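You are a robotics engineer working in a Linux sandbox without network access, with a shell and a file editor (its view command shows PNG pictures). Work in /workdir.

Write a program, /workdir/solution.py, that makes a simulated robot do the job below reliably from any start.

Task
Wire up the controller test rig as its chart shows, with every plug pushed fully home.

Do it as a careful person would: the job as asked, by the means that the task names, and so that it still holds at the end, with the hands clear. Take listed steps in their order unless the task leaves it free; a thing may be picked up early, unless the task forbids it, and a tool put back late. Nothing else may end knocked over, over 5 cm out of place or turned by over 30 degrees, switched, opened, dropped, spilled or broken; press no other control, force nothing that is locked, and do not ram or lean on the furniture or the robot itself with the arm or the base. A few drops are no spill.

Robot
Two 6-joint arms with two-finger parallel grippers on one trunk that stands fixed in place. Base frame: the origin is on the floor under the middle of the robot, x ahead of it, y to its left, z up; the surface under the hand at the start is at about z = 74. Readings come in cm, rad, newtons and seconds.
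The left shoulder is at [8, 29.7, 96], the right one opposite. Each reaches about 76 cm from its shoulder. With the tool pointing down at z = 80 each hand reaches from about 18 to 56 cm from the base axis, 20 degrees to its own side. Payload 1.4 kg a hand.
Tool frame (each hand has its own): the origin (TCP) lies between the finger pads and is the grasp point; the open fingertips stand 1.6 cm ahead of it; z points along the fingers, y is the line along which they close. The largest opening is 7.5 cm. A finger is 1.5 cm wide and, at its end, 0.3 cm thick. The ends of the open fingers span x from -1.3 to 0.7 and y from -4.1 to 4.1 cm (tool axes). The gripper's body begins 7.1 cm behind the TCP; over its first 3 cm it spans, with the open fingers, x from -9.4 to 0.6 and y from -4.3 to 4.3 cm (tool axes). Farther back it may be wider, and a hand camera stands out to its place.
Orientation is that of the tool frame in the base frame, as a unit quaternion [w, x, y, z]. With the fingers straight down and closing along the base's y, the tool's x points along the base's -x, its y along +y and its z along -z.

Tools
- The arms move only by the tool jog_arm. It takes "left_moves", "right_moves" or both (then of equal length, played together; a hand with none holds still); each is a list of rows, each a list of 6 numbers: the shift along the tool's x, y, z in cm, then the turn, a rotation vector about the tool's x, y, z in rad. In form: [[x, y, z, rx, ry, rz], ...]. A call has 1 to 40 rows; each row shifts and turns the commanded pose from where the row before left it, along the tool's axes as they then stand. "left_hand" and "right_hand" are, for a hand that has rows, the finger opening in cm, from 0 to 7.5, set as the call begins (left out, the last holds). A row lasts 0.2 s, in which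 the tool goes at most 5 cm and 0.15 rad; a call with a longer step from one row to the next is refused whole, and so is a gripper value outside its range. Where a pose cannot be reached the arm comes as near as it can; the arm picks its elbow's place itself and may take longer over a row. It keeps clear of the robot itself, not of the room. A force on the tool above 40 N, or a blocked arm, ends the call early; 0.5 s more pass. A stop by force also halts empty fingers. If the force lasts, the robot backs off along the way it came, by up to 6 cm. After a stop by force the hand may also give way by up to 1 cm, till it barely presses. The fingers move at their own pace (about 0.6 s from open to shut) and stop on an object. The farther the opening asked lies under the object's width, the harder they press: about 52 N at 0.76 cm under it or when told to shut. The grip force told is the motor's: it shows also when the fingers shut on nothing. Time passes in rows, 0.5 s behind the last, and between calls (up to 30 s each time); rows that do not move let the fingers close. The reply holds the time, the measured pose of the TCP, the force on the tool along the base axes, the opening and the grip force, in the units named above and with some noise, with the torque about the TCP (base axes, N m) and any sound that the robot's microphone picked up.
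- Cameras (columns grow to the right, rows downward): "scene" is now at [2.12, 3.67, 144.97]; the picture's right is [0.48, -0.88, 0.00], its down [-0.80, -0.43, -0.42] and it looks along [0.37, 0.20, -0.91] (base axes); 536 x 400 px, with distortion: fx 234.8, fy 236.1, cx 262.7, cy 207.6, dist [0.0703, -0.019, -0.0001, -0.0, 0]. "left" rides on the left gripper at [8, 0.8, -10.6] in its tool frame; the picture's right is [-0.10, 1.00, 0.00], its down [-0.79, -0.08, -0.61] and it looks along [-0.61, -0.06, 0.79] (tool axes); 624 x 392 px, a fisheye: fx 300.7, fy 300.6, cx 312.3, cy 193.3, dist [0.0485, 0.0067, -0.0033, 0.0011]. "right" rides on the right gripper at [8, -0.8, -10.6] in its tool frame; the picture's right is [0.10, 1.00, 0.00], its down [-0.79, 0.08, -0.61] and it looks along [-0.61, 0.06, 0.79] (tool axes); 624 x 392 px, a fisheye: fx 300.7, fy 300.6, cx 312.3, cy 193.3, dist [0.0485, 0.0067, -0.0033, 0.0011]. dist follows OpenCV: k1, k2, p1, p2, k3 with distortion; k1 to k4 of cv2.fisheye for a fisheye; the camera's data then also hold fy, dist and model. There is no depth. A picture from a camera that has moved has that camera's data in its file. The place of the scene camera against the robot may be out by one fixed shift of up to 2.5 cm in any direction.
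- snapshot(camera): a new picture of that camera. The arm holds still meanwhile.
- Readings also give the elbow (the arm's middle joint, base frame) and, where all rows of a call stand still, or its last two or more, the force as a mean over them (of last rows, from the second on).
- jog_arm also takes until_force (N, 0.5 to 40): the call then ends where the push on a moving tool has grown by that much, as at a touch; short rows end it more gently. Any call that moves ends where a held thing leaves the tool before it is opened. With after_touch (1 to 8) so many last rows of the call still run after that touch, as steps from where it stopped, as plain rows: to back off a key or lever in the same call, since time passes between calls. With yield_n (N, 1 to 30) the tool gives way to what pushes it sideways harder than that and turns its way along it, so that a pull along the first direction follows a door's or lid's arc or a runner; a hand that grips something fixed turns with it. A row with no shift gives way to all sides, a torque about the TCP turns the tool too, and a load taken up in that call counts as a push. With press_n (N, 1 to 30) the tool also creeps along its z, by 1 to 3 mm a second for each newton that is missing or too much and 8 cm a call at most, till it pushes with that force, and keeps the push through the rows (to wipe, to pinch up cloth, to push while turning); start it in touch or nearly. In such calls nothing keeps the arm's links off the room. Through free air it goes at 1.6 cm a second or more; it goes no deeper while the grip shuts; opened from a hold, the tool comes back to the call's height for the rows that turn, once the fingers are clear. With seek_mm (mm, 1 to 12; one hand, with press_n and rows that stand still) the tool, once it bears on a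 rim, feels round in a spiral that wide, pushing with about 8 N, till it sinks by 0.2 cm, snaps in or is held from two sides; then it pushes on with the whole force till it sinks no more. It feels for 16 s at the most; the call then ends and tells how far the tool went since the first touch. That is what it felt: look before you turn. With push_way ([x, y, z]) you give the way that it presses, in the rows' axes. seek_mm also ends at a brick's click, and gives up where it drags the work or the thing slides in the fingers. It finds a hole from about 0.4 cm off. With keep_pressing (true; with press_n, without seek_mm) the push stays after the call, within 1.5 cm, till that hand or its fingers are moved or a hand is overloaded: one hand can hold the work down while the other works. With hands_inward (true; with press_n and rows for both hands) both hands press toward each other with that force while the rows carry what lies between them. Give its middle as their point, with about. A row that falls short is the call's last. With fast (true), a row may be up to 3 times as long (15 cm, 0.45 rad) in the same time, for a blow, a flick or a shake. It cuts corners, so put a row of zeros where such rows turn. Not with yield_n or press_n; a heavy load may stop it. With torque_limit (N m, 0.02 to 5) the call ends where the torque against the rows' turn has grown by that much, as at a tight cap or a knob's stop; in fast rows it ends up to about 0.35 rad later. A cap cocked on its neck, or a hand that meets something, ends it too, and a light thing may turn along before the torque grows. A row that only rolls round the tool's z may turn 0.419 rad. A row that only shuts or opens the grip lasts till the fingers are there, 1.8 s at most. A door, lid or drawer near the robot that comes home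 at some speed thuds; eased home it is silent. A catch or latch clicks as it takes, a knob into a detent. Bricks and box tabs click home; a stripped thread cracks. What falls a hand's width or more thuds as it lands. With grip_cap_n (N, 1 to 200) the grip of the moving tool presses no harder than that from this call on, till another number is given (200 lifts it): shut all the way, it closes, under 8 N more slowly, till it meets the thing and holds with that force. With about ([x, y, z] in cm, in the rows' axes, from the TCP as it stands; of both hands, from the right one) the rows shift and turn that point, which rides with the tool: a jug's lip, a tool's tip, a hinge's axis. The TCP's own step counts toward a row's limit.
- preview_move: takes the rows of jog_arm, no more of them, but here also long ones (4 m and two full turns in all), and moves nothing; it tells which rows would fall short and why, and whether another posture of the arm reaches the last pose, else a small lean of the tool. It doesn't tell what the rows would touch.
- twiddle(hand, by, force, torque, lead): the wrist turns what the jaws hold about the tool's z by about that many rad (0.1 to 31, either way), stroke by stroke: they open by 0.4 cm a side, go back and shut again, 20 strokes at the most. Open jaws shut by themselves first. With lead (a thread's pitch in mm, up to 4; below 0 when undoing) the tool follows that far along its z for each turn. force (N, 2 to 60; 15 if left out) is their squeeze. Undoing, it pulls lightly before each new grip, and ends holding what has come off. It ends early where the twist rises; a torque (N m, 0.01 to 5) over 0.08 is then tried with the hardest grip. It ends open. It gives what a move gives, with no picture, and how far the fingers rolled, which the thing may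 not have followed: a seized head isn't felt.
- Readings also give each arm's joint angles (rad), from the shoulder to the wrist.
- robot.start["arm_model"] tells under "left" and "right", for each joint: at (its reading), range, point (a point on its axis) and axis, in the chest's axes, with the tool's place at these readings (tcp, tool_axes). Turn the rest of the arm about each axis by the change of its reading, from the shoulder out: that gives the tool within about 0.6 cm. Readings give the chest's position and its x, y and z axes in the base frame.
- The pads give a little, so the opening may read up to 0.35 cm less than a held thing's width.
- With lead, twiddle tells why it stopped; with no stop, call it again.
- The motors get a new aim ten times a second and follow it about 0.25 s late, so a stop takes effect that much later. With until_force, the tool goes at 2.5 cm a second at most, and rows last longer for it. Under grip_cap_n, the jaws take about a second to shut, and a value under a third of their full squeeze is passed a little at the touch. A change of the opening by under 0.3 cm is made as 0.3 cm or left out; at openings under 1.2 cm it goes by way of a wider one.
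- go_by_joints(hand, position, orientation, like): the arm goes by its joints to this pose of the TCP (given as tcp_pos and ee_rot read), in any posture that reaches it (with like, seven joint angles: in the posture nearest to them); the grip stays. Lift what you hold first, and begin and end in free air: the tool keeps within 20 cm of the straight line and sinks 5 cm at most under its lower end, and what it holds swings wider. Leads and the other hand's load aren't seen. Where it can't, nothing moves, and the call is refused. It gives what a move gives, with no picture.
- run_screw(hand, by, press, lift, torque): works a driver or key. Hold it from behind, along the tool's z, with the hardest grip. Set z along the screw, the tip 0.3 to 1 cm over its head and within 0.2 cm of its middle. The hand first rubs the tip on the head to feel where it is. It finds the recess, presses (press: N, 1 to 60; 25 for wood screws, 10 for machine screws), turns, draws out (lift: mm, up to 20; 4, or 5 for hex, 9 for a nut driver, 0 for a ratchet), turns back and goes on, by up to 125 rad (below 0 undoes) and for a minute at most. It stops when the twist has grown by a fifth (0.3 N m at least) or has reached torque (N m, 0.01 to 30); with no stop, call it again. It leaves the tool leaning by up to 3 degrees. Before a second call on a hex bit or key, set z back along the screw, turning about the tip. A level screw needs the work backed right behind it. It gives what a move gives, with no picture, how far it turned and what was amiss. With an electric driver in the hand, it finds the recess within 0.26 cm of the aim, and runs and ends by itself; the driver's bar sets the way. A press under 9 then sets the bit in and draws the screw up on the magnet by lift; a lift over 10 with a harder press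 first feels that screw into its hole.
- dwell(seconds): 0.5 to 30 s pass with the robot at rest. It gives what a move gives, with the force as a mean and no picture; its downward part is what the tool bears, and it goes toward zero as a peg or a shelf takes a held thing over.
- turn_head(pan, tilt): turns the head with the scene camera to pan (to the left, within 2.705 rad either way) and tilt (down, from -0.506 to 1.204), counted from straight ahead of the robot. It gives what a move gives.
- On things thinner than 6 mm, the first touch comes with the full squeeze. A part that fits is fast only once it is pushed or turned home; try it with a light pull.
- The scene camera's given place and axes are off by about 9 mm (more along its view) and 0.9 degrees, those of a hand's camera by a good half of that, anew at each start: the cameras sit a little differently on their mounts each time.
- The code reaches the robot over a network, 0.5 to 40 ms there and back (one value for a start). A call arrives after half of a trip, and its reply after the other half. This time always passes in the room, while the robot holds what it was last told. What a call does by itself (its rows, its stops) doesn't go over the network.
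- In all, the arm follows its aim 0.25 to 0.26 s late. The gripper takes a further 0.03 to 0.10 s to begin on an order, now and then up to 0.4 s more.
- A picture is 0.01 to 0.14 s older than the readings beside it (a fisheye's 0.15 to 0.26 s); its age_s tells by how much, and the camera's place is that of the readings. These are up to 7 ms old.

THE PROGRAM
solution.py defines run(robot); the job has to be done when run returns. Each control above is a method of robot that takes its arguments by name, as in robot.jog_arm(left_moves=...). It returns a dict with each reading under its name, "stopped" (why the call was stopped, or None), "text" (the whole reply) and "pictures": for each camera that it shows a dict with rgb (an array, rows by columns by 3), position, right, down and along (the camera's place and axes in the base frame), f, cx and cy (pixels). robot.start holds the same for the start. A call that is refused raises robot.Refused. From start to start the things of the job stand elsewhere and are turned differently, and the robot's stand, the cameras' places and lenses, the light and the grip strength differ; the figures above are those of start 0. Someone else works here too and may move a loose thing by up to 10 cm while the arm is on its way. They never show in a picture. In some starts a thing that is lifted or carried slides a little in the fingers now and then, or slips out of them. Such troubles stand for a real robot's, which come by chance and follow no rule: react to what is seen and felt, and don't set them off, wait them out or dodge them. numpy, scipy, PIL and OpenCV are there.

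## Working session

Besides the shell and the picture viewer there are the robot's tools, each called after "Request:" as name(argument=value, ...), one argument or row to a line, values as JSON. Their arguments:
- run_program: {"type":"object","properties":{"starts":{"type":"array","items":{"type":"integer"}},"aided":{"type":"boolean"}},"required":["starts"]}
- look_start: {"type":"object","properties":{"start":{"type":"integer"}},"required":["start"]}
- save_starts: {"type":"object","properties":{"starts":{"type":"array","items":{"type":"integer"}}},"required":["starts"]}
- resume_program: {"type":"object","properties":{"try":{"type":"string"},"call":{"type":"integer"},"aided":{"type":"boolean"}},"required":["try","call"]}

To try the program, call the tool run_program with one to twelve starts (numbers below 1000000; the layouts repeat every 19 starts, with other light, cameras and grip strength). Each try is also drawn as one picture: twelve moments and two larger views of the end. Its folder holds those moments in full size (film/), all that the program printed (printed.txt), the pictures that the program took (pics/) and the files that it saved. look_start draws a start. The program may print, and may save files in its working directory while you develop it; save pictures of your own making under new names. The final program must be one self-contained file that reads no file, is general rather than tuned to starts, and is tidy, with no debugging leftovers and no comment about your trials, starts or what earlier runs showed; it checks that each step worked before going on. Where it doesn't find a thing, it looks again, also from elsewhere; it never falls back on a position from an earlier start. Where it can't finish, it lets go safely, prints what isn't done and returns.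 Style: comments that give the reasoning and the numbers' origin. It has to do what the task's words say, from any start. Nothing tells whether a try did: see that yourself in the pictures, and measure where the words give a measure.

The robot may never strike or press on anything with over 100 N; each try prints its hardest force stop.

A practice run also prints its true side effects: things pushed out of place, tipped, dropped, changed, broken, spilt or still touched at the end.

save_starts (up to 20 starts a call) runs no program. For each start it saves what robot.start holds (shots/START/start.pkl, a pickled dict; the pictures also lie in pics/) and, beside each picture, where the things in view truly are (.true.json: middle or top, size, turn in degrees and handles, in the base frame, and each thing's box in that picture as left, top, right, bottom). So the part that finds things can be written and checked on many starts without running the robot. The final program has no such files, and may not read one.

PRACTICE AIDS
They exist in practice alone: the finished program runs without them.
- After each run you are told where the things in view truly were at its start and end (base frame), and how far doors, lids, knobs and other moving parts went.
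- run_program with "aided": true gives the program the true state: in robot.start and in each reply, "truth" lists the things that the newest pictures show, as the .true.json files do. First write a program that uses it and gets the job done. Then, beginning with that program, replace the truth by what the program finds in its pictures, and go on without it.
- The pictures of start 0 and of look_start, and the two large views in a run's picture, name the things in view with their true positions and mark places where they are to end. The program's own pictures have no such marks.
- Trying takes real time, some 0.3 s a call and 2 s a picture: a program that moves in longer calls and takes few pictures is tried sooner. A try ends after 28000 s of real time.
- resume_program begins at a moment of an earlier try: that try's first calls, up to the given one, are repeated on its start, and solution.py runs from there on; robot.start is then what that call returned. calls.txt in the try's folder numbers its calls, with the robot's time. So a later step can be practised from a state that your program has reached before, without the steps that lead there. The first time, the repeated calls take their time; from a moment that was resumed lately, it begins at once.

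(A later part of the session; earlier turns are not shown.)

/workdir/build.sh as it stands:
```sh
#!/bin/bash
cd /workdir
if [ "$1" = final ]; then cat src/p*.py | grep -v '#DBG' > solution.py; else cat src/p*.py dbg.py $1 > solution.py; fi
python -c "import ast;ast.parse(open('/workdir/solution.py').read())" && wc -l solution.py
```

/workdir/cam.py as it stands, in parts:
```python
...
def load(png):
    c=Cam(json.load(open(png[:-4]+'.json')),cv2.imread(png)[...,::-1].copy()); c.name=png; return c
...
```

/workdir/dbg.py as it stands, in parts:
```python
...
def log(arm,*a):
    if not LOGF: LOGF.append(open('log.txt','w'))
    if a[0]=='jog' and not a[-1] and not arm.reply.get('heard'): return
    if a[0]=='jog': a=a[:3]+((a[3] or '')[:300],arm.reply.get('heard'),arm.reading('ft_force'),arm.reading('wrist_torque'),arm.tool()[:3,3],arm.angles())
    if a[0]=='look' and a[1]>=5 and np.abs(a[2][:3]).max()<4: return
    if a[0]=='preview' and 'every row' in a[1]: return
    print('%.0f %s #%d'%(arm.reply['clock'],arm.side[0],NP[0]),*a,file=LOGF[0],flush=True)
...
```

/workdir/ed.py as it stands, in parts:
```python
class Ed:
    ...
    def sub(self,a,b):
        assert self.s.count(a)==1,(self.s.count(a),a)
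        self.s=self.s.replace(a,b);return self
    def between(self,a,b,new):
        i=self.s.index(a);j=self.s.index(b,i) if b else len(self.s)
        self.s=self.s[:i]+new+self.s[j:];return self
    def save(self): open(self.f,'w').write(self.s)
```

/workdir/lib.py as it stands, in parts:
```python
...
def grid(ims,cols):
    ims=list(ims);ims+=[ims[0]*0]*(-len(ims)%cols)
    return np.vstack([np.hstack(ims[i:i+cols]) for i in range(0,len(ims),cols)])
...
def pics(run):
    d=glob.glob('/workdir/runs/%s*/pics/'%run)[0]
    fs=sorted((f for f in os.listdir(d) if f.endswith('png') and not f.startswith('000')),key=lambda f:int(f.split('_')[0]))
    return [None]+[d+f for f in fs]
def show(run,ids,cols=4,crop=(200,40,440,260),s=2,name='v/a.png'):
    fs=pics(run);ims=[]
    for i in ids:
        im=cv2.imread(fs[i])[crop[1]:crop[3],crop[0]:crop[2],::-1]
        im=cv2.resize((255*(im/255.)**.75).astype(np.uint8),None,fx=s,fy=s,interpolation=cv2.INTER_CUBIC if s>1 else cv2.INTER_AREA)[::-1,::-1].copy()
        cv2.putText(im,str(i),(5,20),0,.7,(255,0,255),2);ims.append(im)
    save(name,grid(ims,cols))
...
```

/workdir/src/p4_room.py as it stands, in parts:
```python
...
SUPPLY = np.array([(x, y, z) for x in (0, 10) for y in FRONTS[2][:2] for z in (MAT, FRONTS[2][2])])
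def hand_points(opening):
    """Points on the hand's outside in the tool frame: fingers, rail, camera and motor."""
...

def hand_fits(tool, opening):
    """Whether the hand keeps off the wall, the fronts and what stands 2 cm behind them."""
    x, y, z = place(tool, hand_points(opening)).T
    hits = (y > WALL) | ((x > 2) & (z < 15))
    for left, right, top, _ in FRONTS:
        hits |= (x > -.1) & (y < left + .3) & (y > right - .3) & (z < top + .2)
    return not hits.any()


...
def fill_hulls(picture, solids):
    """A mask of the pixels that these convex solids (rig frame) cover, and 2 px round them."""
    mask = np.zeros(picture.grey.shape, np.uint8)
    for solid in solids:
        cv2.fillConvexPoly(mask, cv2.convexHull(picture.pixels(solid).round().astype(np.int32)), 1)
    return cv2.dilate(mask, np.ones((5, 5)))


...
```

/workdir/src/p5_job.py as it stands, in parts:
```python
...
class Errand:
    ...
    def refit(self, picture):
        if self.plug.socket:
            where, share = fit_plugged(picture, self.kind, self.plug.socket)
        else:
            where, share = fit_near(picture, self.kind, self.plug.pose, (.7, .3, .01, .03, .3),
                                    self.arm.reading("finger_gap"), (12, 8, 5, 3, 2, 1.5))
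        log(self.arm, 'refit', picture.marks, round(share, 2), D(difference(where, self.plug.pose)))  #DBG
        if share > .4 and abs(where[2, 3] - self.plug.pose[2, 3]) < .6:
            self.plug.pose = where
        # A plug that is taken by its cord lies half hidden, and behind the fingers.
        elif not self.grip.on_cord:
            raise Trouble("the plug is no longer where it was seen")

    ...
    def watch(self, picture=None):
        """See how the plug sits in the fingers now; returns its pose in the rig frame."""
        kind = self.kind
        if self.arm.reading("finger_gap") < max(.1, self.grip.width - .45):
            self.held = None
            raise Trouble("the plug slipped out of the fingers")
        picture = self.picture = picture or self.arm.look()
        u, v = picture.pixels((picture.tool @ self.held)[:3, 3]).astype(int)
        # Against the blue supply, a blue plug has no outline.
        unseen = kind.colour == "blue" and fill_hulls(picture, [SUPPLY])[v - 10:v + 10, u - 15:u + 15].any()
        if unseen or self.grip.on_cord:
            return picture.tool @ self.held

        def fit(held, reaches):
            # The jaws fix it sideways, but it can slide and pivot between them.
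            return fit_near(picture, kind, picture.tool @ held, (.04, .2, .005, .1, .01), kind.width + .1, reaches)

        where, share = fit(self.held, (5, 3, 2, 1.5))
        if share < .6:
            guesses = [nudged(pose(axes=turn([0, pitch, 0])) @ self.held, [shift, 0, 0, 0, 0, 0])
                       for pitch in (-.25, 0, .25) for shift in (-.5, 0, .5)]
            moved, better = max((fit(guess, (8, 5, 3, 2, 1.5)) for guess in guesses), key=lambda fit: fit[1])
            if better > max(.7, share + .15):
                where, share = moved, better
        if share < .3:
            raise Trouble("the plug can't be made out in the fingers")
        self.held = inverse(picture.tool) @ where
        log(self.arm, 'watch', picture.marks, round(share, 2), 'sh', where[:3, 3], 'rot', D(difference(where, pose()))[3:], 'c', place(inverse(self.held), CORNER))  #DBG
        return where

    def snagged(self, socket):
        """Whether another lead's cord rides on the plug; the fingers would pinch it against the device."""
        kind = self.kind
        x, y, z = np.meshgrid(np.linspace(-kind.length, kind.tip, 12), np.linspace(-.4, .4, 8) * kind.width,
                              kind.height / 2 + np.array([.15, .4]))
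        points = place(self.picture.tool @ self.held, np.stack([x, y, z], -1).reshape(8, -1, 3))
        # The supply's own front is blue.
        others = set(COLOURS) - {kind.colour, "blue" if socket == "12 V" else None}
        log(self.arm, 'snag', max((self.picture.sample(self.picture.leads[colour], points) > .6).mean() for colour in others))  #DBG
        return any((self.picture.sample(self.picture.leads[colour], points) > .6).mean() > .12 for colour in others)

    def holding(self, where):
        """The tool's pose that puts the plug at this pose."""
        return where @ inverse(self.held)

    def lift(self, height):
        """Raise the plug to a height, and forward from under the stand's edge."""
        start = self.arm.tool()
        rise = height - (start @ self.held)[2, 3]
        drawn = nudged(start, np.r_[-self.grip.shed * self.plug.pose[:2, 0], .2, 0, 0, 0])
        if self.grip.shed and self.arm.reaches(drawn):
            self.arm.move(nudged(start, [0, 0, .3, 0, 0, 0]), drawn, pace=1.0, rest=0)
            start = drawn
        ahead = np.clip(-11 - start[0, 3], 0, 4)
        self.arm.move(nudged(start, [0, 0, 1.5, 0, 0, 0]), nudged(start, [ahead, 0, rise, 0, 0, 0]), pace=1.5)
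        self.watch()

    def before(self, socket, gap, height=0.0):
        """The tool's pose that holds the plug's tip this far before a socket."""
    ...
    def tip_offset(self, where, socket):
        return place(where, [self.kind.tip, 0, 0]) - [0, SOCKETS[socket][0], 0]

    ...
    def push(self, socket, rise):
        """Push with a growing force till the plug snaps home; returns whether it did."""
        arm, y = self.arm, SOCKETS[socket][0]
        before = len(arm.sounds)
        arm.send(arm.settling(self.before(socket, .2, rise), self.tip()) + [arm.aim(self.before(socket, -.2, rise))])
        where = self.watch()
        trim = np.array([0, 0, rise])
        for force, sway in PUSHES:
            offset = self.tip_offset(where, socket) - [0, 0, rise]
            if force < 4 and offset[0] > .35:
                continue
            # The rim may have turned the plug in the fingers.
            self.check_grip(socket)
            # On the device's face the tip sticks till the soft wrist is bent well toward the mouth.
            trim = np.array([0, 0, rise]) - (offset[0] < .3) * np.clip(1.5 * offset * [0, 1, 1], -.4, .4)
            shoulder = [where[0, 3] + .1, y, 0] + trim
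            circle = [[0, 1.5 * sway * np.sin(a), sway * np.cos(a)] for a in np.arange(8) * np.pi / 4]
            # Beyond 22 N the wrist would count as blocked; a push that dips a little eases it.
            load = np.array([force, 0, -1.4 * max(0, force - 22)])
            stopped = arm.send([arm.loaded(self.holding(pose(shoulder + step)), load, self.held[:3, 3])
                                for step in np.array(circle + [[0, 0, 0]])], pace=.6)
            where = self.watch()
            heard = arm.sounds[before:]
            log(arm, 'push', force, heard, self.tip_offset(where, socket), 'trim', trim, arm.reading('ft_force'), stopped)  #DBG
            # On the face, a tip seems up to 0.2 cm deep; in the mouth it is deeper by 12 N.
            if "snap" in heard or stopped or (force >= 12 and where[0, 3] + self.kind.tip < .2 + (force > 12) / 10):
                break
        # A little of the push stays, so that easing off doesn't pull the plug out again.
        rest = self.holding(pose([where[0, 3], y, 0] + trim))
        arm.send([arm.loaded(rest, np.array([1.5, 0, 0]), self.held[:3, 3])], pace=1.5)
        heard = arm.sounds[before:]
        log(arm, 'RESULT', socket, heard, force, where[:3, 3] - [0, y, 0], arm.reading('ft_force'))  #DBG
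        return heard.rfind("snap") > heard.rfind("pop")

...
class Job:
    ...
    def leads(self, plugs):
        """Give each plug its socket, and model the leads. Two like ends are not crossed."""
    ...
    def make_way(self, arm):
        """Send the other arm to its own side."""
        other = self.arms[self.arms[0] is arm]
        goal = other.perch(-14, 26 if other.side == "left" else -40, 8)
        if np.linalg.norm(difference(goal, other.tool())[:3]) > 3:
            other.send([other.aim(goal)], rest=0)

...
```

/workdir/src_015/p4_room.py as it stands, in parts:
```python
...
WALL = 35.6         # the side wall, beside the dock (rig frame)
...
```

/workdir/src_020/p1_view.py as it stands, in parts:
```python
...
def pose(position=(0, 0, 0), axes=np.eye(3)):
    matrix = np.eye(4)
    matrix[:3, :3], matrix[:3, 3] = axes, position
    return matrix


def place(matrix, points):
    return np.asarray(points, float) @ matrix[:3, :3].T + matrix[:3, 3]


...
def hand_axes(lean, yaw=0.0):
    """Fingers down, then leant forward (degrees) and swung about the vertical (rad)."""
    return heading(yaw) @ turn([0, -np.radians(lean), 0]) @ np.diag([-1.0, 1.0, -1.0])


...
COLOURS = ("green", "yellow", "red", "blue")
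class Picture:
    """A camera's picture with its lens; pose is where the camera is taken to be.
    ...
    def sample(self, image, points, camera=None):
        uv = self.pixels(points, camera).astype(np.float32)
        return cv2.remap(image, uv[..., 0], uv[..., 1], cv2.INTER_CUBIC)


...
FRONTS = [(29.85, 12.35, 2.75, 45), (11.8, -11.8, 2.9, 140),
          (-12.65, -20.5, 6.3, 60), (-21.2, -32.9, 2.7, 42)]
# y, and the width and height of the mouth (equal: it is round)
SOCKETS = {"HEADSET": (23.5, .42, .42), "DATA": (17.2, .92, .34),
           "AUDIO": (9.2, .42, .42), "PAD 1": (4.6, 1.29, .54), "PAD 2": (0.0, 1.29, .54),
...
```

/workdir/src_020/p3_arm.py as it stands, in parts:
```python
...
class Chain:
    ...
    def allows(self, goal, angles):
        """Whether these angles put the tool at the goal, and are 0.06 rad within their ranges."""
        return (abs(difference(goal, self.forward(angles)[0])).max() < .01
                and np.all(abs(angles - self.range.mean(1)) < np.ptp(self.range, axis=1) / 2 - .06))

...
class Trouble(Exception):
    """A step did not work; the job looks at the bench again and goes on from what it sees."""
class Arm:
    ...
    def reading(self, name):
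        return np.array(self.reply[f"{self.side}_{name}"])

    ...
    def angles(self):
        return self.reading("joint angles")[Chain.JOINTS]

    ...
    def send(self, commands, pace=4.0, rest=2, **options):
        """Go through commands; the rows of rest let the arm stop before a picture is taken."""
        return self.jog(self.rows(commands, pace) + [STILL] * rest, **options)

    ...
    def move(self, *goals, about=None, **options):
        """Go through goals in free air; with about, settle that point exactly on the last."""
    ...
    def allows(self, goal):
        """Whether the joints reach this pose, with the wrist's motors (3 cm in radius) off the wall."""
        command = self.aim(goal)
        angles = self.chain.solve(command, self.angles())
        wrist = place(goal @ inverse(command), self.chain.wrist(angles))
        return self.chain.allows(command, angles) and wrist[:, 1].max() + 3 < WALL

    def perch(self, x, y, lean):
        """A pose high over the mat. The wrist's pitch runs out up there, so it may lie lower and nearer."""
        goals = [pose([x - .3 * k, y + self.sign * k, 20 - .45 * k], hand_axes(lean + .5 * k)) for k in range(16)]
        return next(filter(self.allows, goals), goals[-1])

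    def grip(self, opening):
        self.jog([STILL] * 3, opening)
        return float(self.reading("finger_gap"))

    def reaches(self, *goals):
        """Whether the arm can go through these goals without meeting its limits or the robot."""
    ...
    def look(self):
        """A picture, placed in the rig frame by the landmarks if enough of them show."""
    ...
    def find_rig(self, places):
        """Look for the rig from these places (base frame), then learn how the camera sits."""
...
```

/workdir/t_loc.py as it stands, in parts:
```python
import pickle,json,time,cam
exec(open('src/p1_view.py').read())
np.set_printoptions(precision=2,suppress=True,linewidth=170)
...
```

```bash
cd /workdir && cat t18.py && python t18.py DATA '2[01]' | head -60; cat dbg.py; cat brief.sh; cat lib.py; ls runs | tail -30
```

```text
import glob,re,sys
import numpy as np
for f in sorted(glob.glob('runs/0%s*/log.txt'%sys.argv[2])):
    seq=[]
    for l in open(f):
        m=re.search(r' push ([\d.]+) (.*?)\[(.*?)\] trim',l)
        if m: v=[float(x) for x in m[3].split()];seq.append('%s:%.2f(%+.2f%+.2f)'%(m[1],*v))
        if ' RESULT ' in l:
            if sys.argv[1] in l: print(f[5:-8],'OK ' if 'snap' in l else 'no ',' '.join(seq[:5]))
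            seq=[]
020_start0 OK  2.5:0.14(+0.05+0.02) 3:0.16(+0.03-0.00) 7:0.30(-0.02+0.00) 12:0.35(-0.04-0.00) 16:0.42(-0.05+0.02)
020_start16 OK  2.5:0.15(-0.00+0.01) 3:0.34(-0.01+0.03) 7:0.36(-0.02+0.01) 12:0.63(-0.03+0.04)
020_start3 OK  2.5:0.15(+0.03+0.01) 3:0.21(+0.02+0.01) 7:0.27(-0.00+0.00) 12:0.34(-0.02+0.00) 16:0.67(-0.03+0.03)
020_start4 OK  2.5:0.12(+0.04+0.01) 3:0.14(+0.02+0.01) 7:0.32(-0.04+0.01) 12:0.41(-0.05+0.01) 16:0.70(-0.05+0.03)
020_start5 OK  2.5:0.23(-0.01+0.01) 3:0.41(-0.07+0.02) 7:0.44(-0.08+0.01) 12:0.77(-0.07+0.01)
020_start7 OK  2.5:0.07(+0.03+0.03) 3:0.10(+0.02+0.02) 7:0.14(+0.00+0.02) 12:0.26(-0.03+0.01) 16:0.36(-0.05+0.02)
021_start19 OK  2.5:0.16(-0.05+0.04) 3:0.32(-0.02+0.05) 7:0.37(-0.03+0.03) 12:0.67(-0.02+0.03)
021_start24 OK  2.5:0.05(-0.00+0.03) 3:0.10(-0.00+0.03) 7:0.11(-0.01+0.03) 12:0.24(-0.05+0.03) 16:0.31(-0.05+0.04)
021_start26 OK  2.5:-0.01(-0.01+0.06) 3:0.03(-0.01+0.08) 7:0.14(-0.01+0.07) 12:0.21(-0.04+0.09) 16:0.58(-0.05+0.09)
021_start29 no  2.5:0.10(-0.02-0.02) 3:0.06(+0.13+0.03) 7:0.06(+0.12-0.02) 12:0.06(+0.10-0.02)
021_start29 no  2.5:0.07(+0.07-0.14) 3:-0.02(-0.06+0.03) 7:0.11(-0.04-0.01) 12:0.13(-0.06+0.01)
021_start29 no  2.5:0.09(-0.03+0.01) 3:0.08(-0.02+0.15) 7:0.11(-0.05-0.00) 12:0.12(-0.05+0.03)
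021_start29 no  2.5:0.07(+0.06-0.13) 3:0.07(+0.10-0.14) 7:0.08(+0.10-0.12) 12:0.08(+0.10-0.12)
021_start29 no  2.5:0.06(-0.00+0.00) 3:0.13(-0.00-0.00) 7:0.14(-0.01+0.02) 12:0.17(-0.03-0.01)
021_start29 no  2.5:0.01(+0.05-0.18) 3:-0.12(-0.02+0.03) 7:0.04(-0.01+0.02) 12:0.09(-0.06-0.03)
021_start29 no  2.5:0.02(+0.01+0.01) 3:-0.15(-0.06+0.07) 7:-0.14(-0.01+0.05) 12:-0.12(+0.00+0.06)
021_start29 OK  2.5:0.06(-0.03-0.06) 3:0.07(-0.04+0.01) 7:0.09(-0.06-0.02) 12:0.44(-0.13-0.00) 16:0.62(-0.13-0.04)
021_start30 OK  2.5:0.12(+0.02+0.02) 3:0.12(+0.01+0.02) 7:0.19(-0.02+0.02) 12:0.29(-0.05+0.02) 16:0.40(-0.07+0.03)
021_start35 OK  2.5:0.16(+0.08-0.20) 3:0.10(-0.08-0.01) 7:0.24(-0.04-0.00) 12:0.33(-0.06-0.00) 16:0.43(-0.09-0.01)


np.set_printoptions(precision=2,suppress=True,linewidth=250)
def D(d): return np.r_[d[:3]*10,np.degrees(d[3:])]
LOGF=[];NP=[0]
def log(arm,*a):
    if not LOGF: LOGF.append(open('log.txt','w'))
    if a[0]=='jog' and not a[-1] and not arm.reply.get('heard'): return
    if a[0]=='jog': a=a[:3]+((a[3] or '')[:300],arm.reply.get('heard'),arm.reading('ft_force'),arm.reading('wrist_torque'),arm.tool()[:3,3],arm.angles())
    if a[0]=='look' and a[1]>=5 and np.abs(a[2][:3]).max()<4: return
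    if a[0]=='preview' and 'every row' in a[1]: return
    print('%.0f %s #%d'%(arm.reply['clock'],arm.side[0],NP[0]),*a,file=LOGF[0],flush=True)
_snap=Arm.snapshot
def _snapshot(self):
    NP[0]+=1;return _snap(self)
Arm.snapshot=_snapshot
TOPS=[]
def draw_top(job,plugs,leads,choice):
    chosen,spot=(choice[0].plug,choice[1].goal if choice[1].parks else None) if choice else (None,None)
    if not job.pictures: return
    X,Y=np.meshgrid(3-np.arange(34*9)/9,38-np.arange(74*9)/9,indexing='ij')
    P=np.stack([X,Y,np.full(X.shape,MAT+.4)],-1);ps=job.pictures[:2]
    im=np.where((Y>0)[...,None],ps[0].sample(ps[0].rgb,P),ps[-1].sample(ps[-1].rgb,P))
    im=np.ascontiguousarray(np.clip(im*140/ps[0].level,0,255).astype(np.uint8))
    px=lambda q:(np.c_[38-np.reshape(q,(-1,2))[:,1],3-np.reshape(q,(-1,2))[:,0]]*9).round().astype(np.int32)
    for pl in plugs:
        c=place(pose([*pl.pose[:2,3],0],heading(yaw_of(pl.pose))),cords_near(pl))
        for u,v in np.unique(px(c[:,:2]),axis=0):
            if 0<=v<im.shape[0] and 0<=u<im.shape[1] and (u+v)%2: im[v,u]=255
        cv2.polylines(im,[px([pl.at(0)[:2],pl.at(2.7)[:2]])],False,(0,0,0),1)
    if chosen is not None:
        cv2.circle(im,tuple(map(int,px(chosen.at(1.3)[:2])[0])),22,(255,0,255),1)
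        cv2.polylines(im,[px(np.c_[choice[1].sweep[-1].real,choice[1].sweep[-1].imag])],False,(255,0,255),1)
        if spot is not None: cv2.circle(im,tuple(map(int,px(spot[:2,3])[0])),6,(255,0,255),2)
    cv2.putText(im,'%d t%.0f'%(len(TOPS),job.arms[0].reply['clock']),(3,300),0,.5,(255,255,0),1)
    TOPS.append(im);ims=TOPS+[im*0]*(-len(TOPS)%3)
    cv2.imwrite('tops.png',np.vstack([np.hstack(ims[i:i+3]) for i in range(0,len(ims),3)])[...,::-1])
    import pickle
    with open('tops.pkl','ab') as f: pickle.dump(dict(n=NP[0],home=set(job.home),pics=[(p.pose,p.tool,p.marks) for p in job.pictures],mats=[a.mat for a in job.arms],plugs=[(p.name,p.pose,p.socket) for p in plugs],chosen=None if chosen is None else plugs.index(chosen),spot=spot),f)
#!/bin/bash
# brief.sh RUNPREFIX [tags]
for d in /workdir/runs/$1*; do echo "== $(basename $d)"; grep -E " (${2:-CHOSEN|RESULT|MISS|jog|TROUBLE}) " $d/log.txt | grep -vE " jog [0-9]+ [^ ]+  snap" | sed -e 's/the force on the tool //' -e 's/(the readings are from after the stop)//' -e 's/; the commanded pose is now the measured one//' | cut -c1-${W:-150}; done
import pickle,json,time,glob,sys,os
for f in sorted(glob.glob('/workdir/src/p*.py')): exec(compile(open(f).read(),f,'exec'))
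np.set_printoptions(precision=2,suppress=True,linewidth=170)
def loadpic(png):
    d=json.load(open(png[:-4]+'.json'));d['rgb']=cv2.imread(png)[...,::-1];return Picture(d)
def save(n,rgb): cv2.imwrite(n,np.ascontiguousarray(np.clip(rgb,0,255).astype(np.uint8)[...,::-1]))
def D(d): return np.r_[d[:3]*10,np.degrees(d[3:])]
def zoom(p,centre,pts=(),half=(50,40),s=5,gamma=.8):
    M=np.array([[-s,0,(centre[0]+half[0])*s],[0,-s,(centre[1]+half[1])*s]],float)
    im=cv2.warpAffine((255*(p.rgb/255.)**gamma).astype(np.uint8),M,(2*half[0]*s,2*half[1]*s),flags=cv2.INTER_CUBIC)
    for P,col in pts:
        for q in np.reshape(P,(-1,2)):
            u=M@np.r_[q,1];cv2.circle(im,(int(u[0]*4),int(u[1]*4)),4,col,-1,cv2.LINE_AA,2)
    return im
def grid(ims,cols):
    ims=list(ims);ims+=[ims[0]*0]*(-len(ims)%cols)
    return np.vstack([np.hstack(ims[i:i+cols]) for i in range(0,len(ims),cols)])
def plot(series,w=640,h=160,title=''):
    im=np.full((h,w,3),255,np.uint8);lo=min(np.min(s) for s in series);hi=max(np.max(s) for s in series)+1e-9
    cols=[(0,0,220),(230,120,0),(0,150,0),(200,0,0)]
    y0=int(h-8-(0-lo)/(hi-lo)*(h-16));cv2.line(im,(0,y0),(w,y0),(200,200,200))
    for s,c in zip(series,cols):
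        P=np.c_[45+np.arange(len(s))/max(len(s)-1,1)*(w-50),h-8-(np.array(s)-lo)/(hi-lo)*(h-16)].astype(np.int32)
        cv2.polylines(im,[P],False,c,1,cv2.LINE_AA)
        for p in P: cv2.circle(im,tuple(map(int,p)),1,c,-1)
    for t,y in ((f'{hi:.2f} {title}',12),(f'{lo:.2f}',h-4)): cv2.putText(im,t,(0,y),0,.4,(0,0,0))
    im[-1]=0;return im
def pics(run):
    d=glob.glob('/workdir/runs/%s*/pics/'%run)[0]
    fs=sorted((f for f in os.listdir(d) if f.endswith('png') and not f.startswith('000')),key=lambda f:int(f.split('_')[0]))
    return [None]+[d+f for f in fs]
def show(run,ids,cols=4,crop=(200,40,440,260),s=2,name='v/a.png'):
    fs=pics(run);ims=[]
    for i in ids:
        im=cv2.imread(fs[i])[crop[1]:crop[3],crop[0]:crop[2],::-1]
        im=cv2.resize((255*(im/255.)**.75).astype(np.uint8),None,fx=s,fy=s,interpolation=cv2.INTER_CUBIC if s>1 else cv2.INTER_AREA)[::-1,::-1].copy()
        cv2.putText(im,str(i),(5,20),0,.7,(255,0,255),2);ims.append(im)
    save(name,grid(ims,cols))
def log(*a): pass
def draw_top(*a): pass
009_start8
010_start8
011_start8
012_start8
013_start8
014_start3
014_start8
015_start0
015_start3
015_start5
015_start8
016_start0
017_start0
017_start1
017_start2
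017_start3
018_start3
019_start3
020_start0
020_start16
020_start3
020_start4
020_start5
020_start7
021_start19
021_start24
021_start26
021_start29
021_start30
021_start35
```

```bash
cd /workdir && ls shots/0 shots/0/pics; python - <<'E'
import json,glob
for s in (0,3,4):
    seen=set()
    for f in sorted(glob.glob('shots/%d/pics/*.true.json'%s)):
        d=json.load(open(f))
        for t in (d if isinstance(d,list) else d.get('things',d)):
            k=str({a:b for a,b in t.items() if a!='box'})
            if k not in seen and 'plug' not in k and 'lead' not in k: seen.add(k);print(s,k[:220])
E
```

```text
shots/0:
pics
start.pkl

shots/0/pics:
000_left.json
000_left.png
000_left.true.json
000_right.json
000_right.png
000_right.true.json
000_scene.json
000_scene.png
000_scene.true.json
0 {'name': 'door lever', 'centre': [8.9, 52.2, 102.1], 'handles': [[5.8, 44.4, 102.2]], 'moves': 'turns', 'axis': [0.0, -1.0, 0.0], 'pivot': [12.8, 50.2, 102.0], 'now': -0.0, 'shut_open': [0.0, 40.0]}
0 {'name': 'stick module carton', 'centre': [37.0, -28.6, 75.0], 'size': [5.0, 4.2, 2.0], 'yaw': -90.0, 'tilt': 0, 'foot_top_z': [74.0, 76.0]}
0 {'name': 'battery carton', 'centre': [46.0, -28.6, 74.9], 'size': [5.6, 3.6, 1.8], 'yaw': -90.0, 'tilt': 0, 'foot_top_z': [74.0, 75.8]}
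0 {'name': 'spares box left side', 'centre': [29.0, -37.2, 74.1], 'moves': 'turns', 'axis': [1.0, 0.0, 0.0], 'pivot': [29.0, -39.4, 74.1], 'now': 0.0, 'shut_open': [90.0, 0.0]}
3 {'name': 'door lever', 'centre': [8.9, 52.2, 102.1], 'handles': [[5.8, 44.4, 102.2]], 'moves': 'turns', 'axis': [0.0, -1.0, 0.0], 'pivot': [12.8, 50.2, 102.0], 'now': -0.0, 'shut_open': [0.0, 40.0]}
3 {'name': 'stick module carton', 'centre': [37.0, -28.6, 75.0], 'size': [5.0, 4.2, 2.0], 'yaw': -90.0, 'tilt': 0, 'foot_top_z': [74.0, 76.0]}
3 {'name': 'battery carton', 'centre': [46.0, -28.6, 74.9], 'size': [5.6, 3.6, 1.8], 'yaw': -90.0, 'tilt': 0, 'foot_top_z': [74.0, 75.8]}
3 {'name': 'spares box left side', 'centre': [29.0, -37.2, 74.1], 'moves': 'turns', 'axis': [1.0, 0.0, 0.0], 'pivot': [29.0, -39.3, 74.1], 'now': 0.0, 'shut_open': [90.0, 0.0]}
4 {'name': 'door lever', 'centre': [13.9, 62.2, 102.1], 'handles': [[10.8, 54.4, 102.2]], 'moves': 'turns', 'axis': [0.0, -1.0, 0.0], 'pivot': [17.8, 60.2, 102.0], 'now': -0.0, 'shut_open': [0.0, 40.0]}
4 {'name': 'stick module carton', 'centre': [42.0, -18.6, 75.0], 'size': [5.0, 4.2, 2.0], 'yaw': -90.0, 'tilt': 0, 'foot_top_z': [74.0, 76.0]}
4 {'name': 'spares box left front ear', 'centre': [25.5, -27.2, 74.1], 'handles': [[23.4, -28.1, 74.1]], 'moves': 'turns', 'axis': [0.0, 1.0, 0.0], 'pivot': [28.2, -27.1, 74.1], 'now': -0.0, 'shut_open': [90.0, 0.0]}
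4 {'name': 'spares box left side', 'centre': [34.0, -27.2, 74.1], 'moves': 'turns', 'axis': [1.0, 0.0, 0.0], 'pivot': [34.0, -29.4, 74.1], 'now': 0.0, 'shut_open': [90.0, 0.0]}
```

View /workdir/start0/pics/000_scene.png

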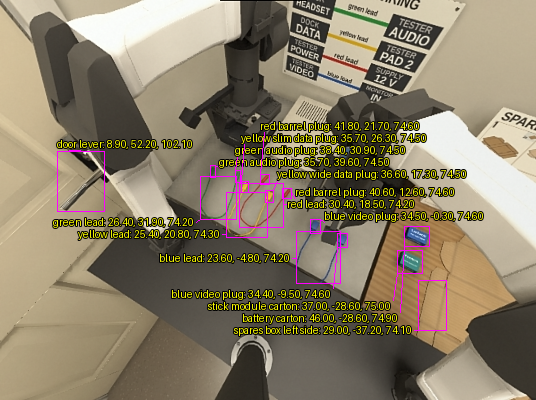

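```bash
cd /workdir && python - <<'E'
from lib import *
show('021_start29',[1,4],cols=1,crop=(0,0,624,392),s=1.6)
E
```

```text
(no output)
```

View /workdir/v/a.png

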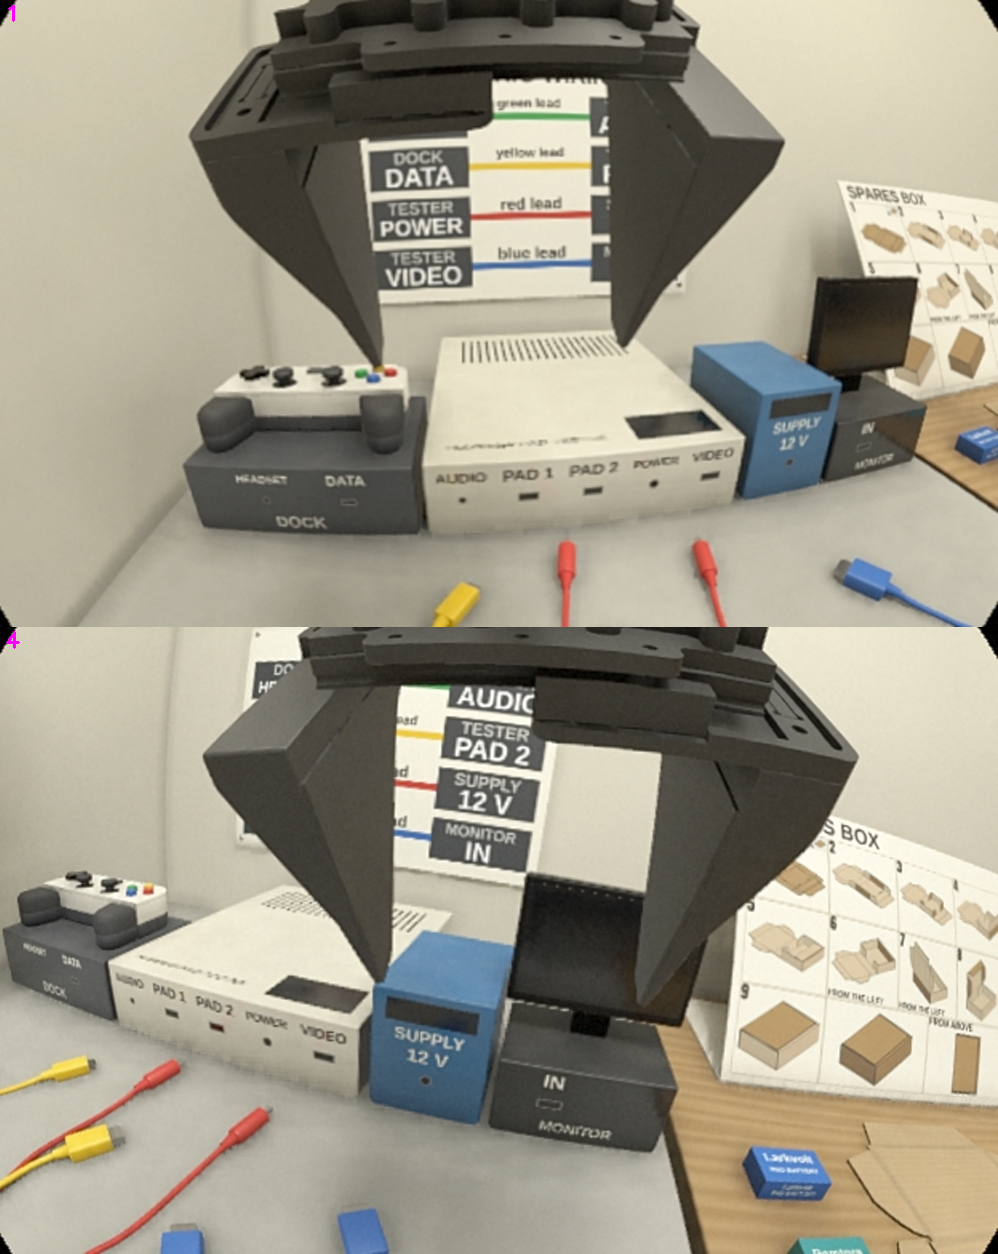

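```bash
cd /workdir && cp -r src src_021 && python - <<'E'
from ed import Ed
Ed('src/p1_view.py').sub('"DATA": (17.2, .92, .34)','"DATA": (17.16, .92, .34)').save()
e=Ed('src/p4_room.py')
e.between('def hand_fits','    for left, right, top, _ in FRONTS:','''def hand_fits(tool, opening):
    """Whether the hand keeps off the wall, the fronts, the pad on the dock and the monitor."""
    x, y, z = place(tool, hand_points(opening)).T
    hits = (y > WALL) | ((x > 1) & (y > 12) & (z < 7.5)) | ((x > 2) & (y < -20) & (z < 15))
''')
e.save()
E
sed -n '/^def hand_fits/,/^class Plug/p' src/p4_room.py; cat ed.py
```

```text
def hand_fits(tool, opening):
    """Whether the hand keeps off the wall, the fronts, the pad on the dock and the monitor."""
    x, y, z = place(tool, hand_points(opening)).T
    hits = (y > WALL) | ((x > 1) & (y > 12) & (z < 7.5)) | ((x > 2) & (y < -20) & (z < 15))
    for left, right, top, _ in FRONTS:
        hits |= (x > -.1) & (y < left + .3) & (y > right - .3) & (z < top + .2)
    return not hits.any()


class Plug:
class Ed:
    def __init__(self,f): self.f='/workdir/'+f;self.s=open(self.f).read()
    def sub(self,a,b):
        assert self.s.count(a)==1,(self.s.count(a),a)
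        self.s=self.s.replace(a,b);return self
    def between(self,a,b,new):
        i=self.s.index(a);j=self.s.index(b,i) if b else len(self.s)
        self.s=self.s[:i]+new+self.s[j:];return self
    def save(self): open(self.f,'w').write(self.s)
```

```bash
cd /workdir && python - <<'E'
from ed import Ed
e=Ed('src/p5_job.py')
e.sub('''        # A plug that is taken by its cord lies half hidden, and behind the fingers.
        elif not self.grip.on_cord:
            raise''','''        # A plug that is taken by its cord lies half hidden, and behind the fingers.
        elif not self.grip.on_cord and not self.veiled(picture, self.plug.pose):
            raise''')
e.sub('''        if share < .3:
            raise Trouble("the plug can't be made out in the fingers")
''','''        if share < .4 and self.veiled(picture, picture.tool @ self.held):
            return picture.tool @ self.held
        if share < .3:
            raise Trouble("the plug can't be made out in the fingers")
''')
e.between('    def snagged(self, socket):','    def holding(','''    def veiled(self, picture, where):
        """Whether another lead's cord lies on the plug, or hangs between it and the camera."""
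        kind = self.kind
        x, y, z = np.meshgrid(np.linspace(-kind.length, kind.tip, 12), np.linspace(-.4, .4, 8) * kind.width,
                              kind.height / 2 + np.array([.15, .4]))
        points = place(where, np.stack([x, y, z], -1).reshape(8, -1, 3))
        shown = {colour: picture.sample(picture.leads[colour], points) > .6 for colour in COLOURS}
        # The supply's own front is blue.
        shown["blue"] &= picture.sample(fill_hulls(picture, [SUPPLY]), points) == 0
        log(self.arm, 'snag', max(shown[colour].mean() for colour in COLOURS if colour != kind.colour))  #DBG
        return any(shown[colour].mean() > .12 for colour in COLOURS if colour != kind.colour)

''')
e.sub('''            self.watch()
            if self.snagged(socket):
                raise''','''            where = self.watch()
            # The fingers would pinch such a cord against the device.
            if self.veiled(self.picture, where):
                raise''')
e.sub('''            # On the face, a tip seems up to 0.2 cm deep; in the mouth it is deeper by 12 N.
            if "snap" in heard or stopped or (force >= 12 and where[0, 3] + self.kind.tip < .2 + (force > 12) / 10):
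                break
''','''            # On the face, a tip seems up to 0.2 cm deep. In the mouth it is deeper by 19 N, and centred.
            depth, *aside = self.tip_offset(where, socket)
            on_face = force >= 19 and depth < .3 or force >= 12 and depth < .2 and np.hypot(*aside) > .09
            if "snap" in heard or stopped or on_face:
                break
''')
e.save()
E
cat > exp.py <<'E'
def run(robot):
    job=Job(robot)
    for arm in job.arms:
        arm.send([pose([32, 28 * arm.sign, 97], hand_axes(20))], rest=0)
    for arm in job.arms:
        places = [([34, y, 93], 35) for y in ((22, 30, 12) if arm.side == "left" else (-6, 2, -16))]
        arm.find_rig(places)
        job.make_way(job.arms[job.arms[0] is arm])
    import pickle
    out=[]
    for arm in job.arms:
        job.make_way(arm)
        for x,y,z,lean,op in ((-10,0,18,45,7.5),(-8,0,20,55,7.5),(-6,0,22,65,7.5),(-5,0,24,72,7.5),(-6,0,18,72,0)):
            g=pose([x,y+2*arm.sign,z],hand_axes(lean))
            ok=arm.allows(g),arm.reaches(g)
            print(arm.side,x,y,z,lean,ok)
            if all(ok):
                try: arm.move(g,opening=op)
                except Trouble as t: print(t)
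                p=arm.look();print(NP[0],p.marks,arm.angles(),arm.reading('elbow'));out.append((NP[0],p.pose,arm.mat))
        arm.move(arm.perch(-14,16*arm.sign,8),opening=7.5)
    pickle.dump(out,open('chart.pkl','wb'))
E
./build.sh exp.py
```

```text
1638 solution.py
```

Request:
run_program(
  starts=[0,4],
)

```text
start 0: the program ran to its end; ended at 46 s after 49 calls; force stops 0; side effects: none; picture: runs/022_start0/film.png
truly, at the start (base frame, cm): green lead middle [26.4, 31.9, 74.2]; green audio plug middle [35.7, 39.6, 74.5], turned -73.0 degrees; green audio plug middle [38.4, 30.9, 74.5], turned -73.0 degrees; yellow lead middle [25.4, 20.8, 74.3]; yellow slim data plug middle [35.7, 26.3, 74.5], turned -83.0 degrees; yellow wide data plug middle [36.6, 17.3, 74.5], turned -87.0 degrees; red lead middle [30.4, 18.5, 74.2]; red barrel plug middle [41.8, 21.7, 74.6], turned -97.0 degrees; red barrel plug middle [40.6, 12.6, 74.6], turned -96.0 degrees; blue lead middle [23.6, -4.8, 74.2]; blue video plug middle [34.5, -0.3, 74.6], turned -91.0 degrees; blue video plug middle [34.4, -9.5, 74.6], turned -91.0 degrees; door lever middle [8.9, 52.2, 102.1], turned to -0.0 degrees (shut 0.0, open 40.0); stick module carton middle [37.0, -28.6, 75.0], turned -90.0 degrees; battery carton middle [46.0, -28.6, 74.9], turned -90.0 degrees; spares box left side middle [29.0, -37.2, 74.1], turned to 0.0 degrees (shut 90.0, open 0.0)
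truly, at the end (base frame, cm): green lead middle [26.4, 31.9, 74.2]; green audio plug middle [35.7, 39.6, 74.5], turned -73.0 degrees; green audio plug middle [38.4, 30.9, 74.5], turned -73.0 degrees; yellow lead middle [25.4, 20.8, 74.3]; yellow slim data plug middle [35.7, 26.3, 74.5], turned -83.0 degrees; yellow wide data plug middle [36.6, 17.3, 74.5], turned -87.0 degrees; red lead middle [30.4, 18.5, 74.2]; red barrel plug middle [41.8, 21.7, 74.6], turned -97.0 degrees; red barrel plug middle [40.6, 12.6, 74.6], turned -96.0 degrees; blue lead middle [23.6, -4.8, 74.2]; blue video plug middle [34.5, -0.3, 74.6], turned -91.0 degrees; blue video plug middle [34.4, -9.5, 74.6], turned -91.0 degrees; door lever middle [8.9, 52.2, 102.1], turned to -0.0 degrees (shut 0.0, open 40.0); stick module carton middle [37.0, -28.6, 75.0], turned -90.0 degrees; battery carton middle [46.0, -28.6, 74.9], turned -90.0 degrees; spares box left back ear middle [37.3, -37.2, 74.1], turned to 0.0 degrees (shut 90.0, open 0.0)
truly, parts that move: door lever turns from 0 (shut) to 40 (open) degrees: -0 at the start, -0 to -0 on the way, -0 at the end; spares box left side turns from 90 (shut) to 0 (open) degrees: 0 at the start, 0 to 0 on the way, 0 at the end; spares box left back ear turns from 90 (shut) to 0 (open) degrees: 0 at the start, 0 to 0 on the way, 0 at the end
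left -10 0 18 45 (np.True_, True)
7 25 [ 0.52 -0.23  2.26  0.35  1.89  0.48] [  2.52  31.99 121.68]
left -8 0 20 55 (np.True_, True)
8 8 [ 0.53 -0.26  2.33  0.13  1.98  0.45] [  2.01  32.42 121.5 ]
left -6 0 22 65 (np.True_, True)
9 0 [ 0.54 -0.29  2.4  -0.1   2.03  0.35] [  1.2   32.81 121.29]
left -5 0 24 72 (np.True_, True)
10 0 [ 0.55 -0.3   2.44 -0.28  2.07  0.28] [  0.99  33.1  121.19]
left -6 0 18 72 (np.True_, True)
11 0 [ 0.56 -0.22  2.64 -0.56  2.09  0.28] [  2.9   32.01 121.79]
right -10 0 18 45 (np.True_, True)
12 25 [1.06 0.78 0.95 0.99 2.22 0.87] [ 16.09 -12.11 114.81]
right -8 0 20 55 (np.True_, True)
13 6 [1.06 0.73 1.07 0.81 2.38 0.79] [ 15.51 -12.9  115.68]
right -6 0 22 65 (np.True_, True)
14 0 [1.07 0.67 1.18 0.53 2.5  0.63] [ 14.9  -13.81 116.61]
right -5 0 24 72 (np.True_, True)
15 0 [1.08 0.63 1.28 0.28 2.58 0.48] [ 14.29 -14.61 117.4 ]
right -6 0 18 72 (np.True_, True)
16 0 [1.09 0.66 1.45 0.09 2.59 0.49] [ 14.3  -13.91 116.9 ]

start 4: the program ran to its end; ended at 39 s after 39 calls; force stops 0; side effects: none; picture: runs/022_start4/film.png
truly, at the start (base frame, cm): green lead middle [31.5, 30.4, 74.2]; green audio plug middle [37.9, 40.6, 74.5], turned -54.0 degrees; green audio plug middle [43.2, 33.1, 74.5], turned -55.0 degrees; yellow lead middle [37.2, 18.3, 74.2]; yellow slim data plug middle [46.4, 25.5, 74.5], turned -76.0 degrees; yellow wide data plug middle [48.8, 16.6, 74.5], turned -75.0 degrees; red lead middle [31.1, 13.6, 74.4]; red barrel plug middle [39.7, 20.8, 74.6], turned -75.0 degrees; red barrel plug middle [43.3, 12.6, 74.6], turned -75.0 degrees; blue lead middle [34.8, -2.6, 74.2]; blue video plug middle [43.3, 5.5, 74.6], turned -69.0 degrees; blue video plug middle [46.6, -3.1, 74.6],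 turned -69.0 degrees; door lever middle [13.9, 62.2, 102.1], turned to -0.0 degrees (shut 0.0, open 40.0); stick module carton middle [42.0, -18.6, 75.0], turned -90.0 degrees; spares box left front ear middle [25.5, -27.2, 74.1], turned to -0.0 degrees (shut 90.0, open 0.0); spares box left side middle [34.0, -27.2, 74.1], turned to 0.0 degrees (shut 90.0, open 0.0)
truly, at the end (base frame, cm): green lead middle [31.5, 30.4, 74.2]; green audio plug middle [37.9, 40.6, 74.5], turned -54.0 degrees; green audio plug middle [43.2, 33.1, 74.5], turned -55.0 degrees; yellow lead middle [37.2, 18.3, 74.2]; yellow slim data plug middle [46.4, 25.5, 74.5], turned -76.0 degrees; yellow wide data plug middle [48.8, 16.6, 74.5], turned -75.0 degrees; red lead middle [31.1, 13.6, 74.4]; red barrel plug middle [39.7, 20.8, 74.6], turned -75.0 degrees; red barrel plug middle [43.3, 12.6, 74.6], turned -75.0 degrees; blue lead middle [34.8, -2.6, 74.2]; blue video plug middle [43.3, 5.5, 74.6], turned -69.0 degrees; blue video plug middle [46.6, -3.1, 74.6], turned -69.0 degrees; door lever middle [13.9, 62.2, 102.1], turned to -0.0 degrees (shut 0.0, open 40.0); stick module carton middle [42.0, -18.6, 75.0], turned -90.0 degrees; battery carton middle [51.0, -18.6, 74.9], turned -90.0 degrees; spares box left side middle [34.0, -27.2, 74.1], turned to 0.0 degrees (shut 90.0, open 0.0)
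truly, parts that move: door lever turns from 0 (shut) to 40 (open) degrees: -0 at the start, -0 to -0 on the way, -0 at the end; spares box left front ear turns from 90 (shut) to 0 (open) degrees: -0 at the start, -0 to -0 on the way, -0 at the end; spares box left side turns from 90 (shut) to 0 (open) degrees: 0 at the start, 0 to 0 on the way, 0 at the end; spares box left back ear turns from 90 (shut) to 0 (open) degrees: 0 at the start, 0 to 0 on the way, 0 at the end
left -10 0 18 45 (np.True_, True)
7 24 [ 0.11 -0.09  2.17  0.31  1.63  0.08] [  5.51  29.99 122.29]
left -8 0 20 55 (np.True_, True)
8 7 [ 0.12 -0.13  2.24  0.1   1.66  0.08] [  4.51  30.22 122.19]
left -6 0 22 65 (np.True_, True)
9 0 [ 0.12 -0.15  2.32 -0.16  1.67  0.08] [  4.01  30.2  122.11]
left -5 0 24 72 (np.True_, True)
10 0 [ 0.12 -0.17  2.36 -0.3   1.68  0.06] [  3.71  30.29 122.  ]
left -6 0 18 72 (np.True_, True)
11 0 [ 0.12 -0.07  2.55 -0.59  1.68  0.05] [  6.01  30.   122.3 ]
right -10 0 18 45 (np.False_, False)
right -8 0 20 55 (np.False_, False)
right -6 0 22 65 (np.False_, False)
right -5 0 24 72 (np.False_, False)
right -6 0 18 72 (np.False_, False)
```

```bash
cd /workdir && python - <<'E'
from lib import *
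show('022_start0',[7,8,9,10,11,14],cols=2,crop=(0,0,624,392),s=1)
E
```

```text
(no output)
```

View /workdir/v/a.png

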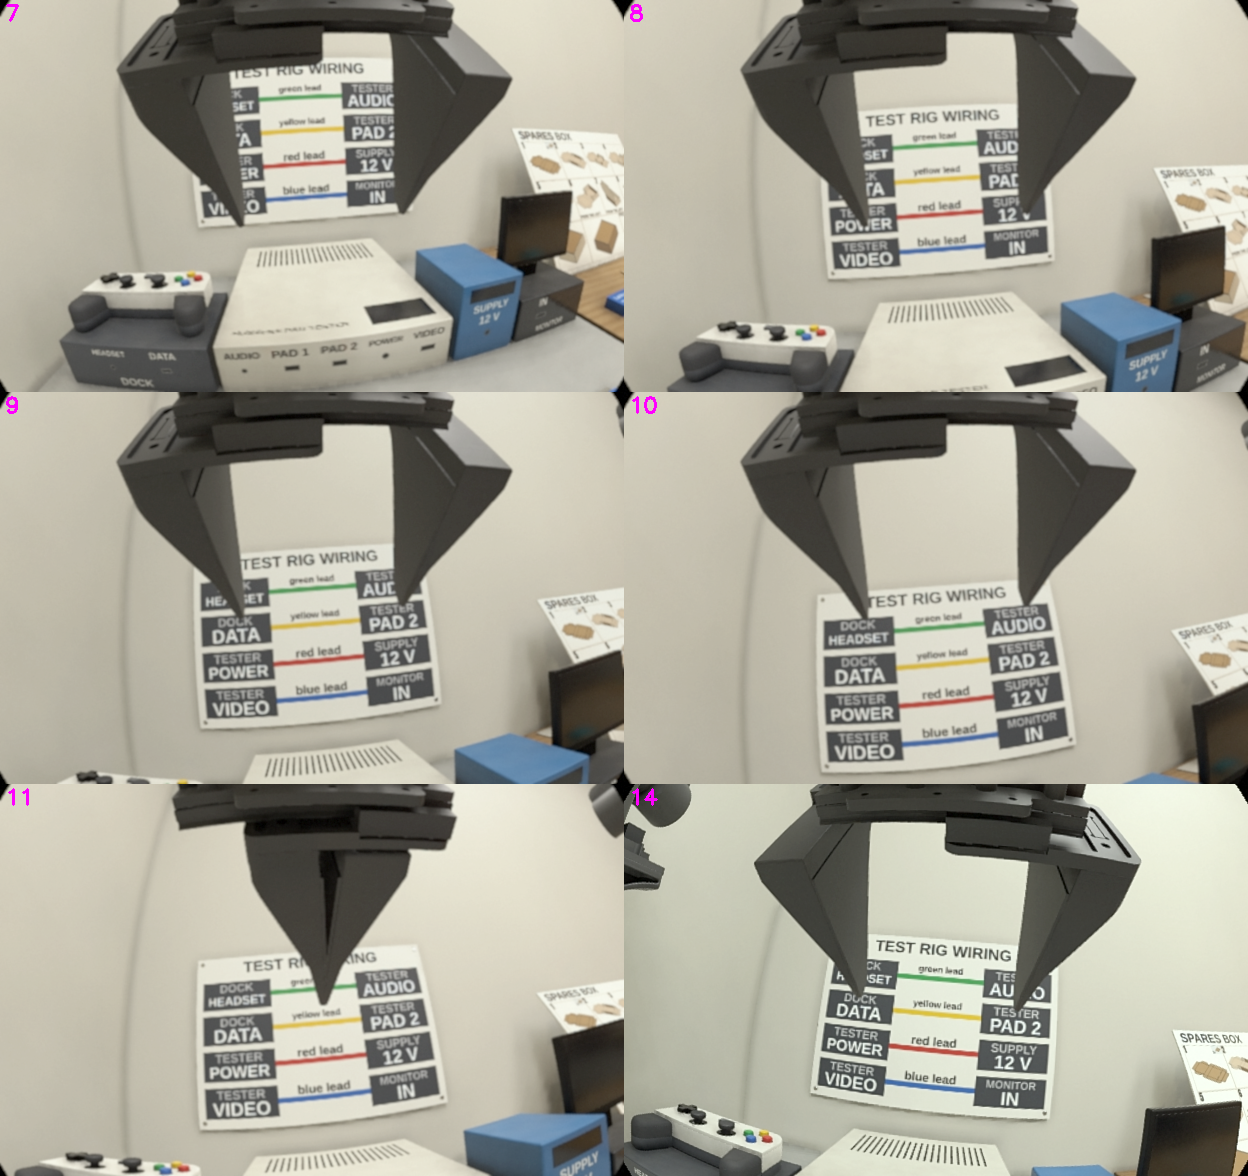

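```bash
cd /workdir && cat > t19.py <<'E'
from lib import *
def load(run):
    fs=pics(run);out={}
    for n,P,mat in pickle.load(open(glob.glob('runs/%s*/chart.pkl'%run)[0],'rb')):
        d=json.load(open(fs[n][:-4]+'.json'));d['rgb']=cv2.imread(fs[n])[...,::-1]
        p=Picture(d,mat);p.pose=P;out[n]=p
    return out
if __name__=='__main__':
    y,z=np.meshgrid(np.arange(30,-25,-.1),np.arange(42,2,-.1))
    ims=[]
    for run in ('022_start0','022_start4'):
        o=load(run)
        for n in (10,9):
            ims.append(o[n].sample(o[n].rgb,np.stack([0*y+25,y,z],-1)))
    save('v/a.png',grid(ims,2))
E
python t19.py
```

```text
(no output)
```

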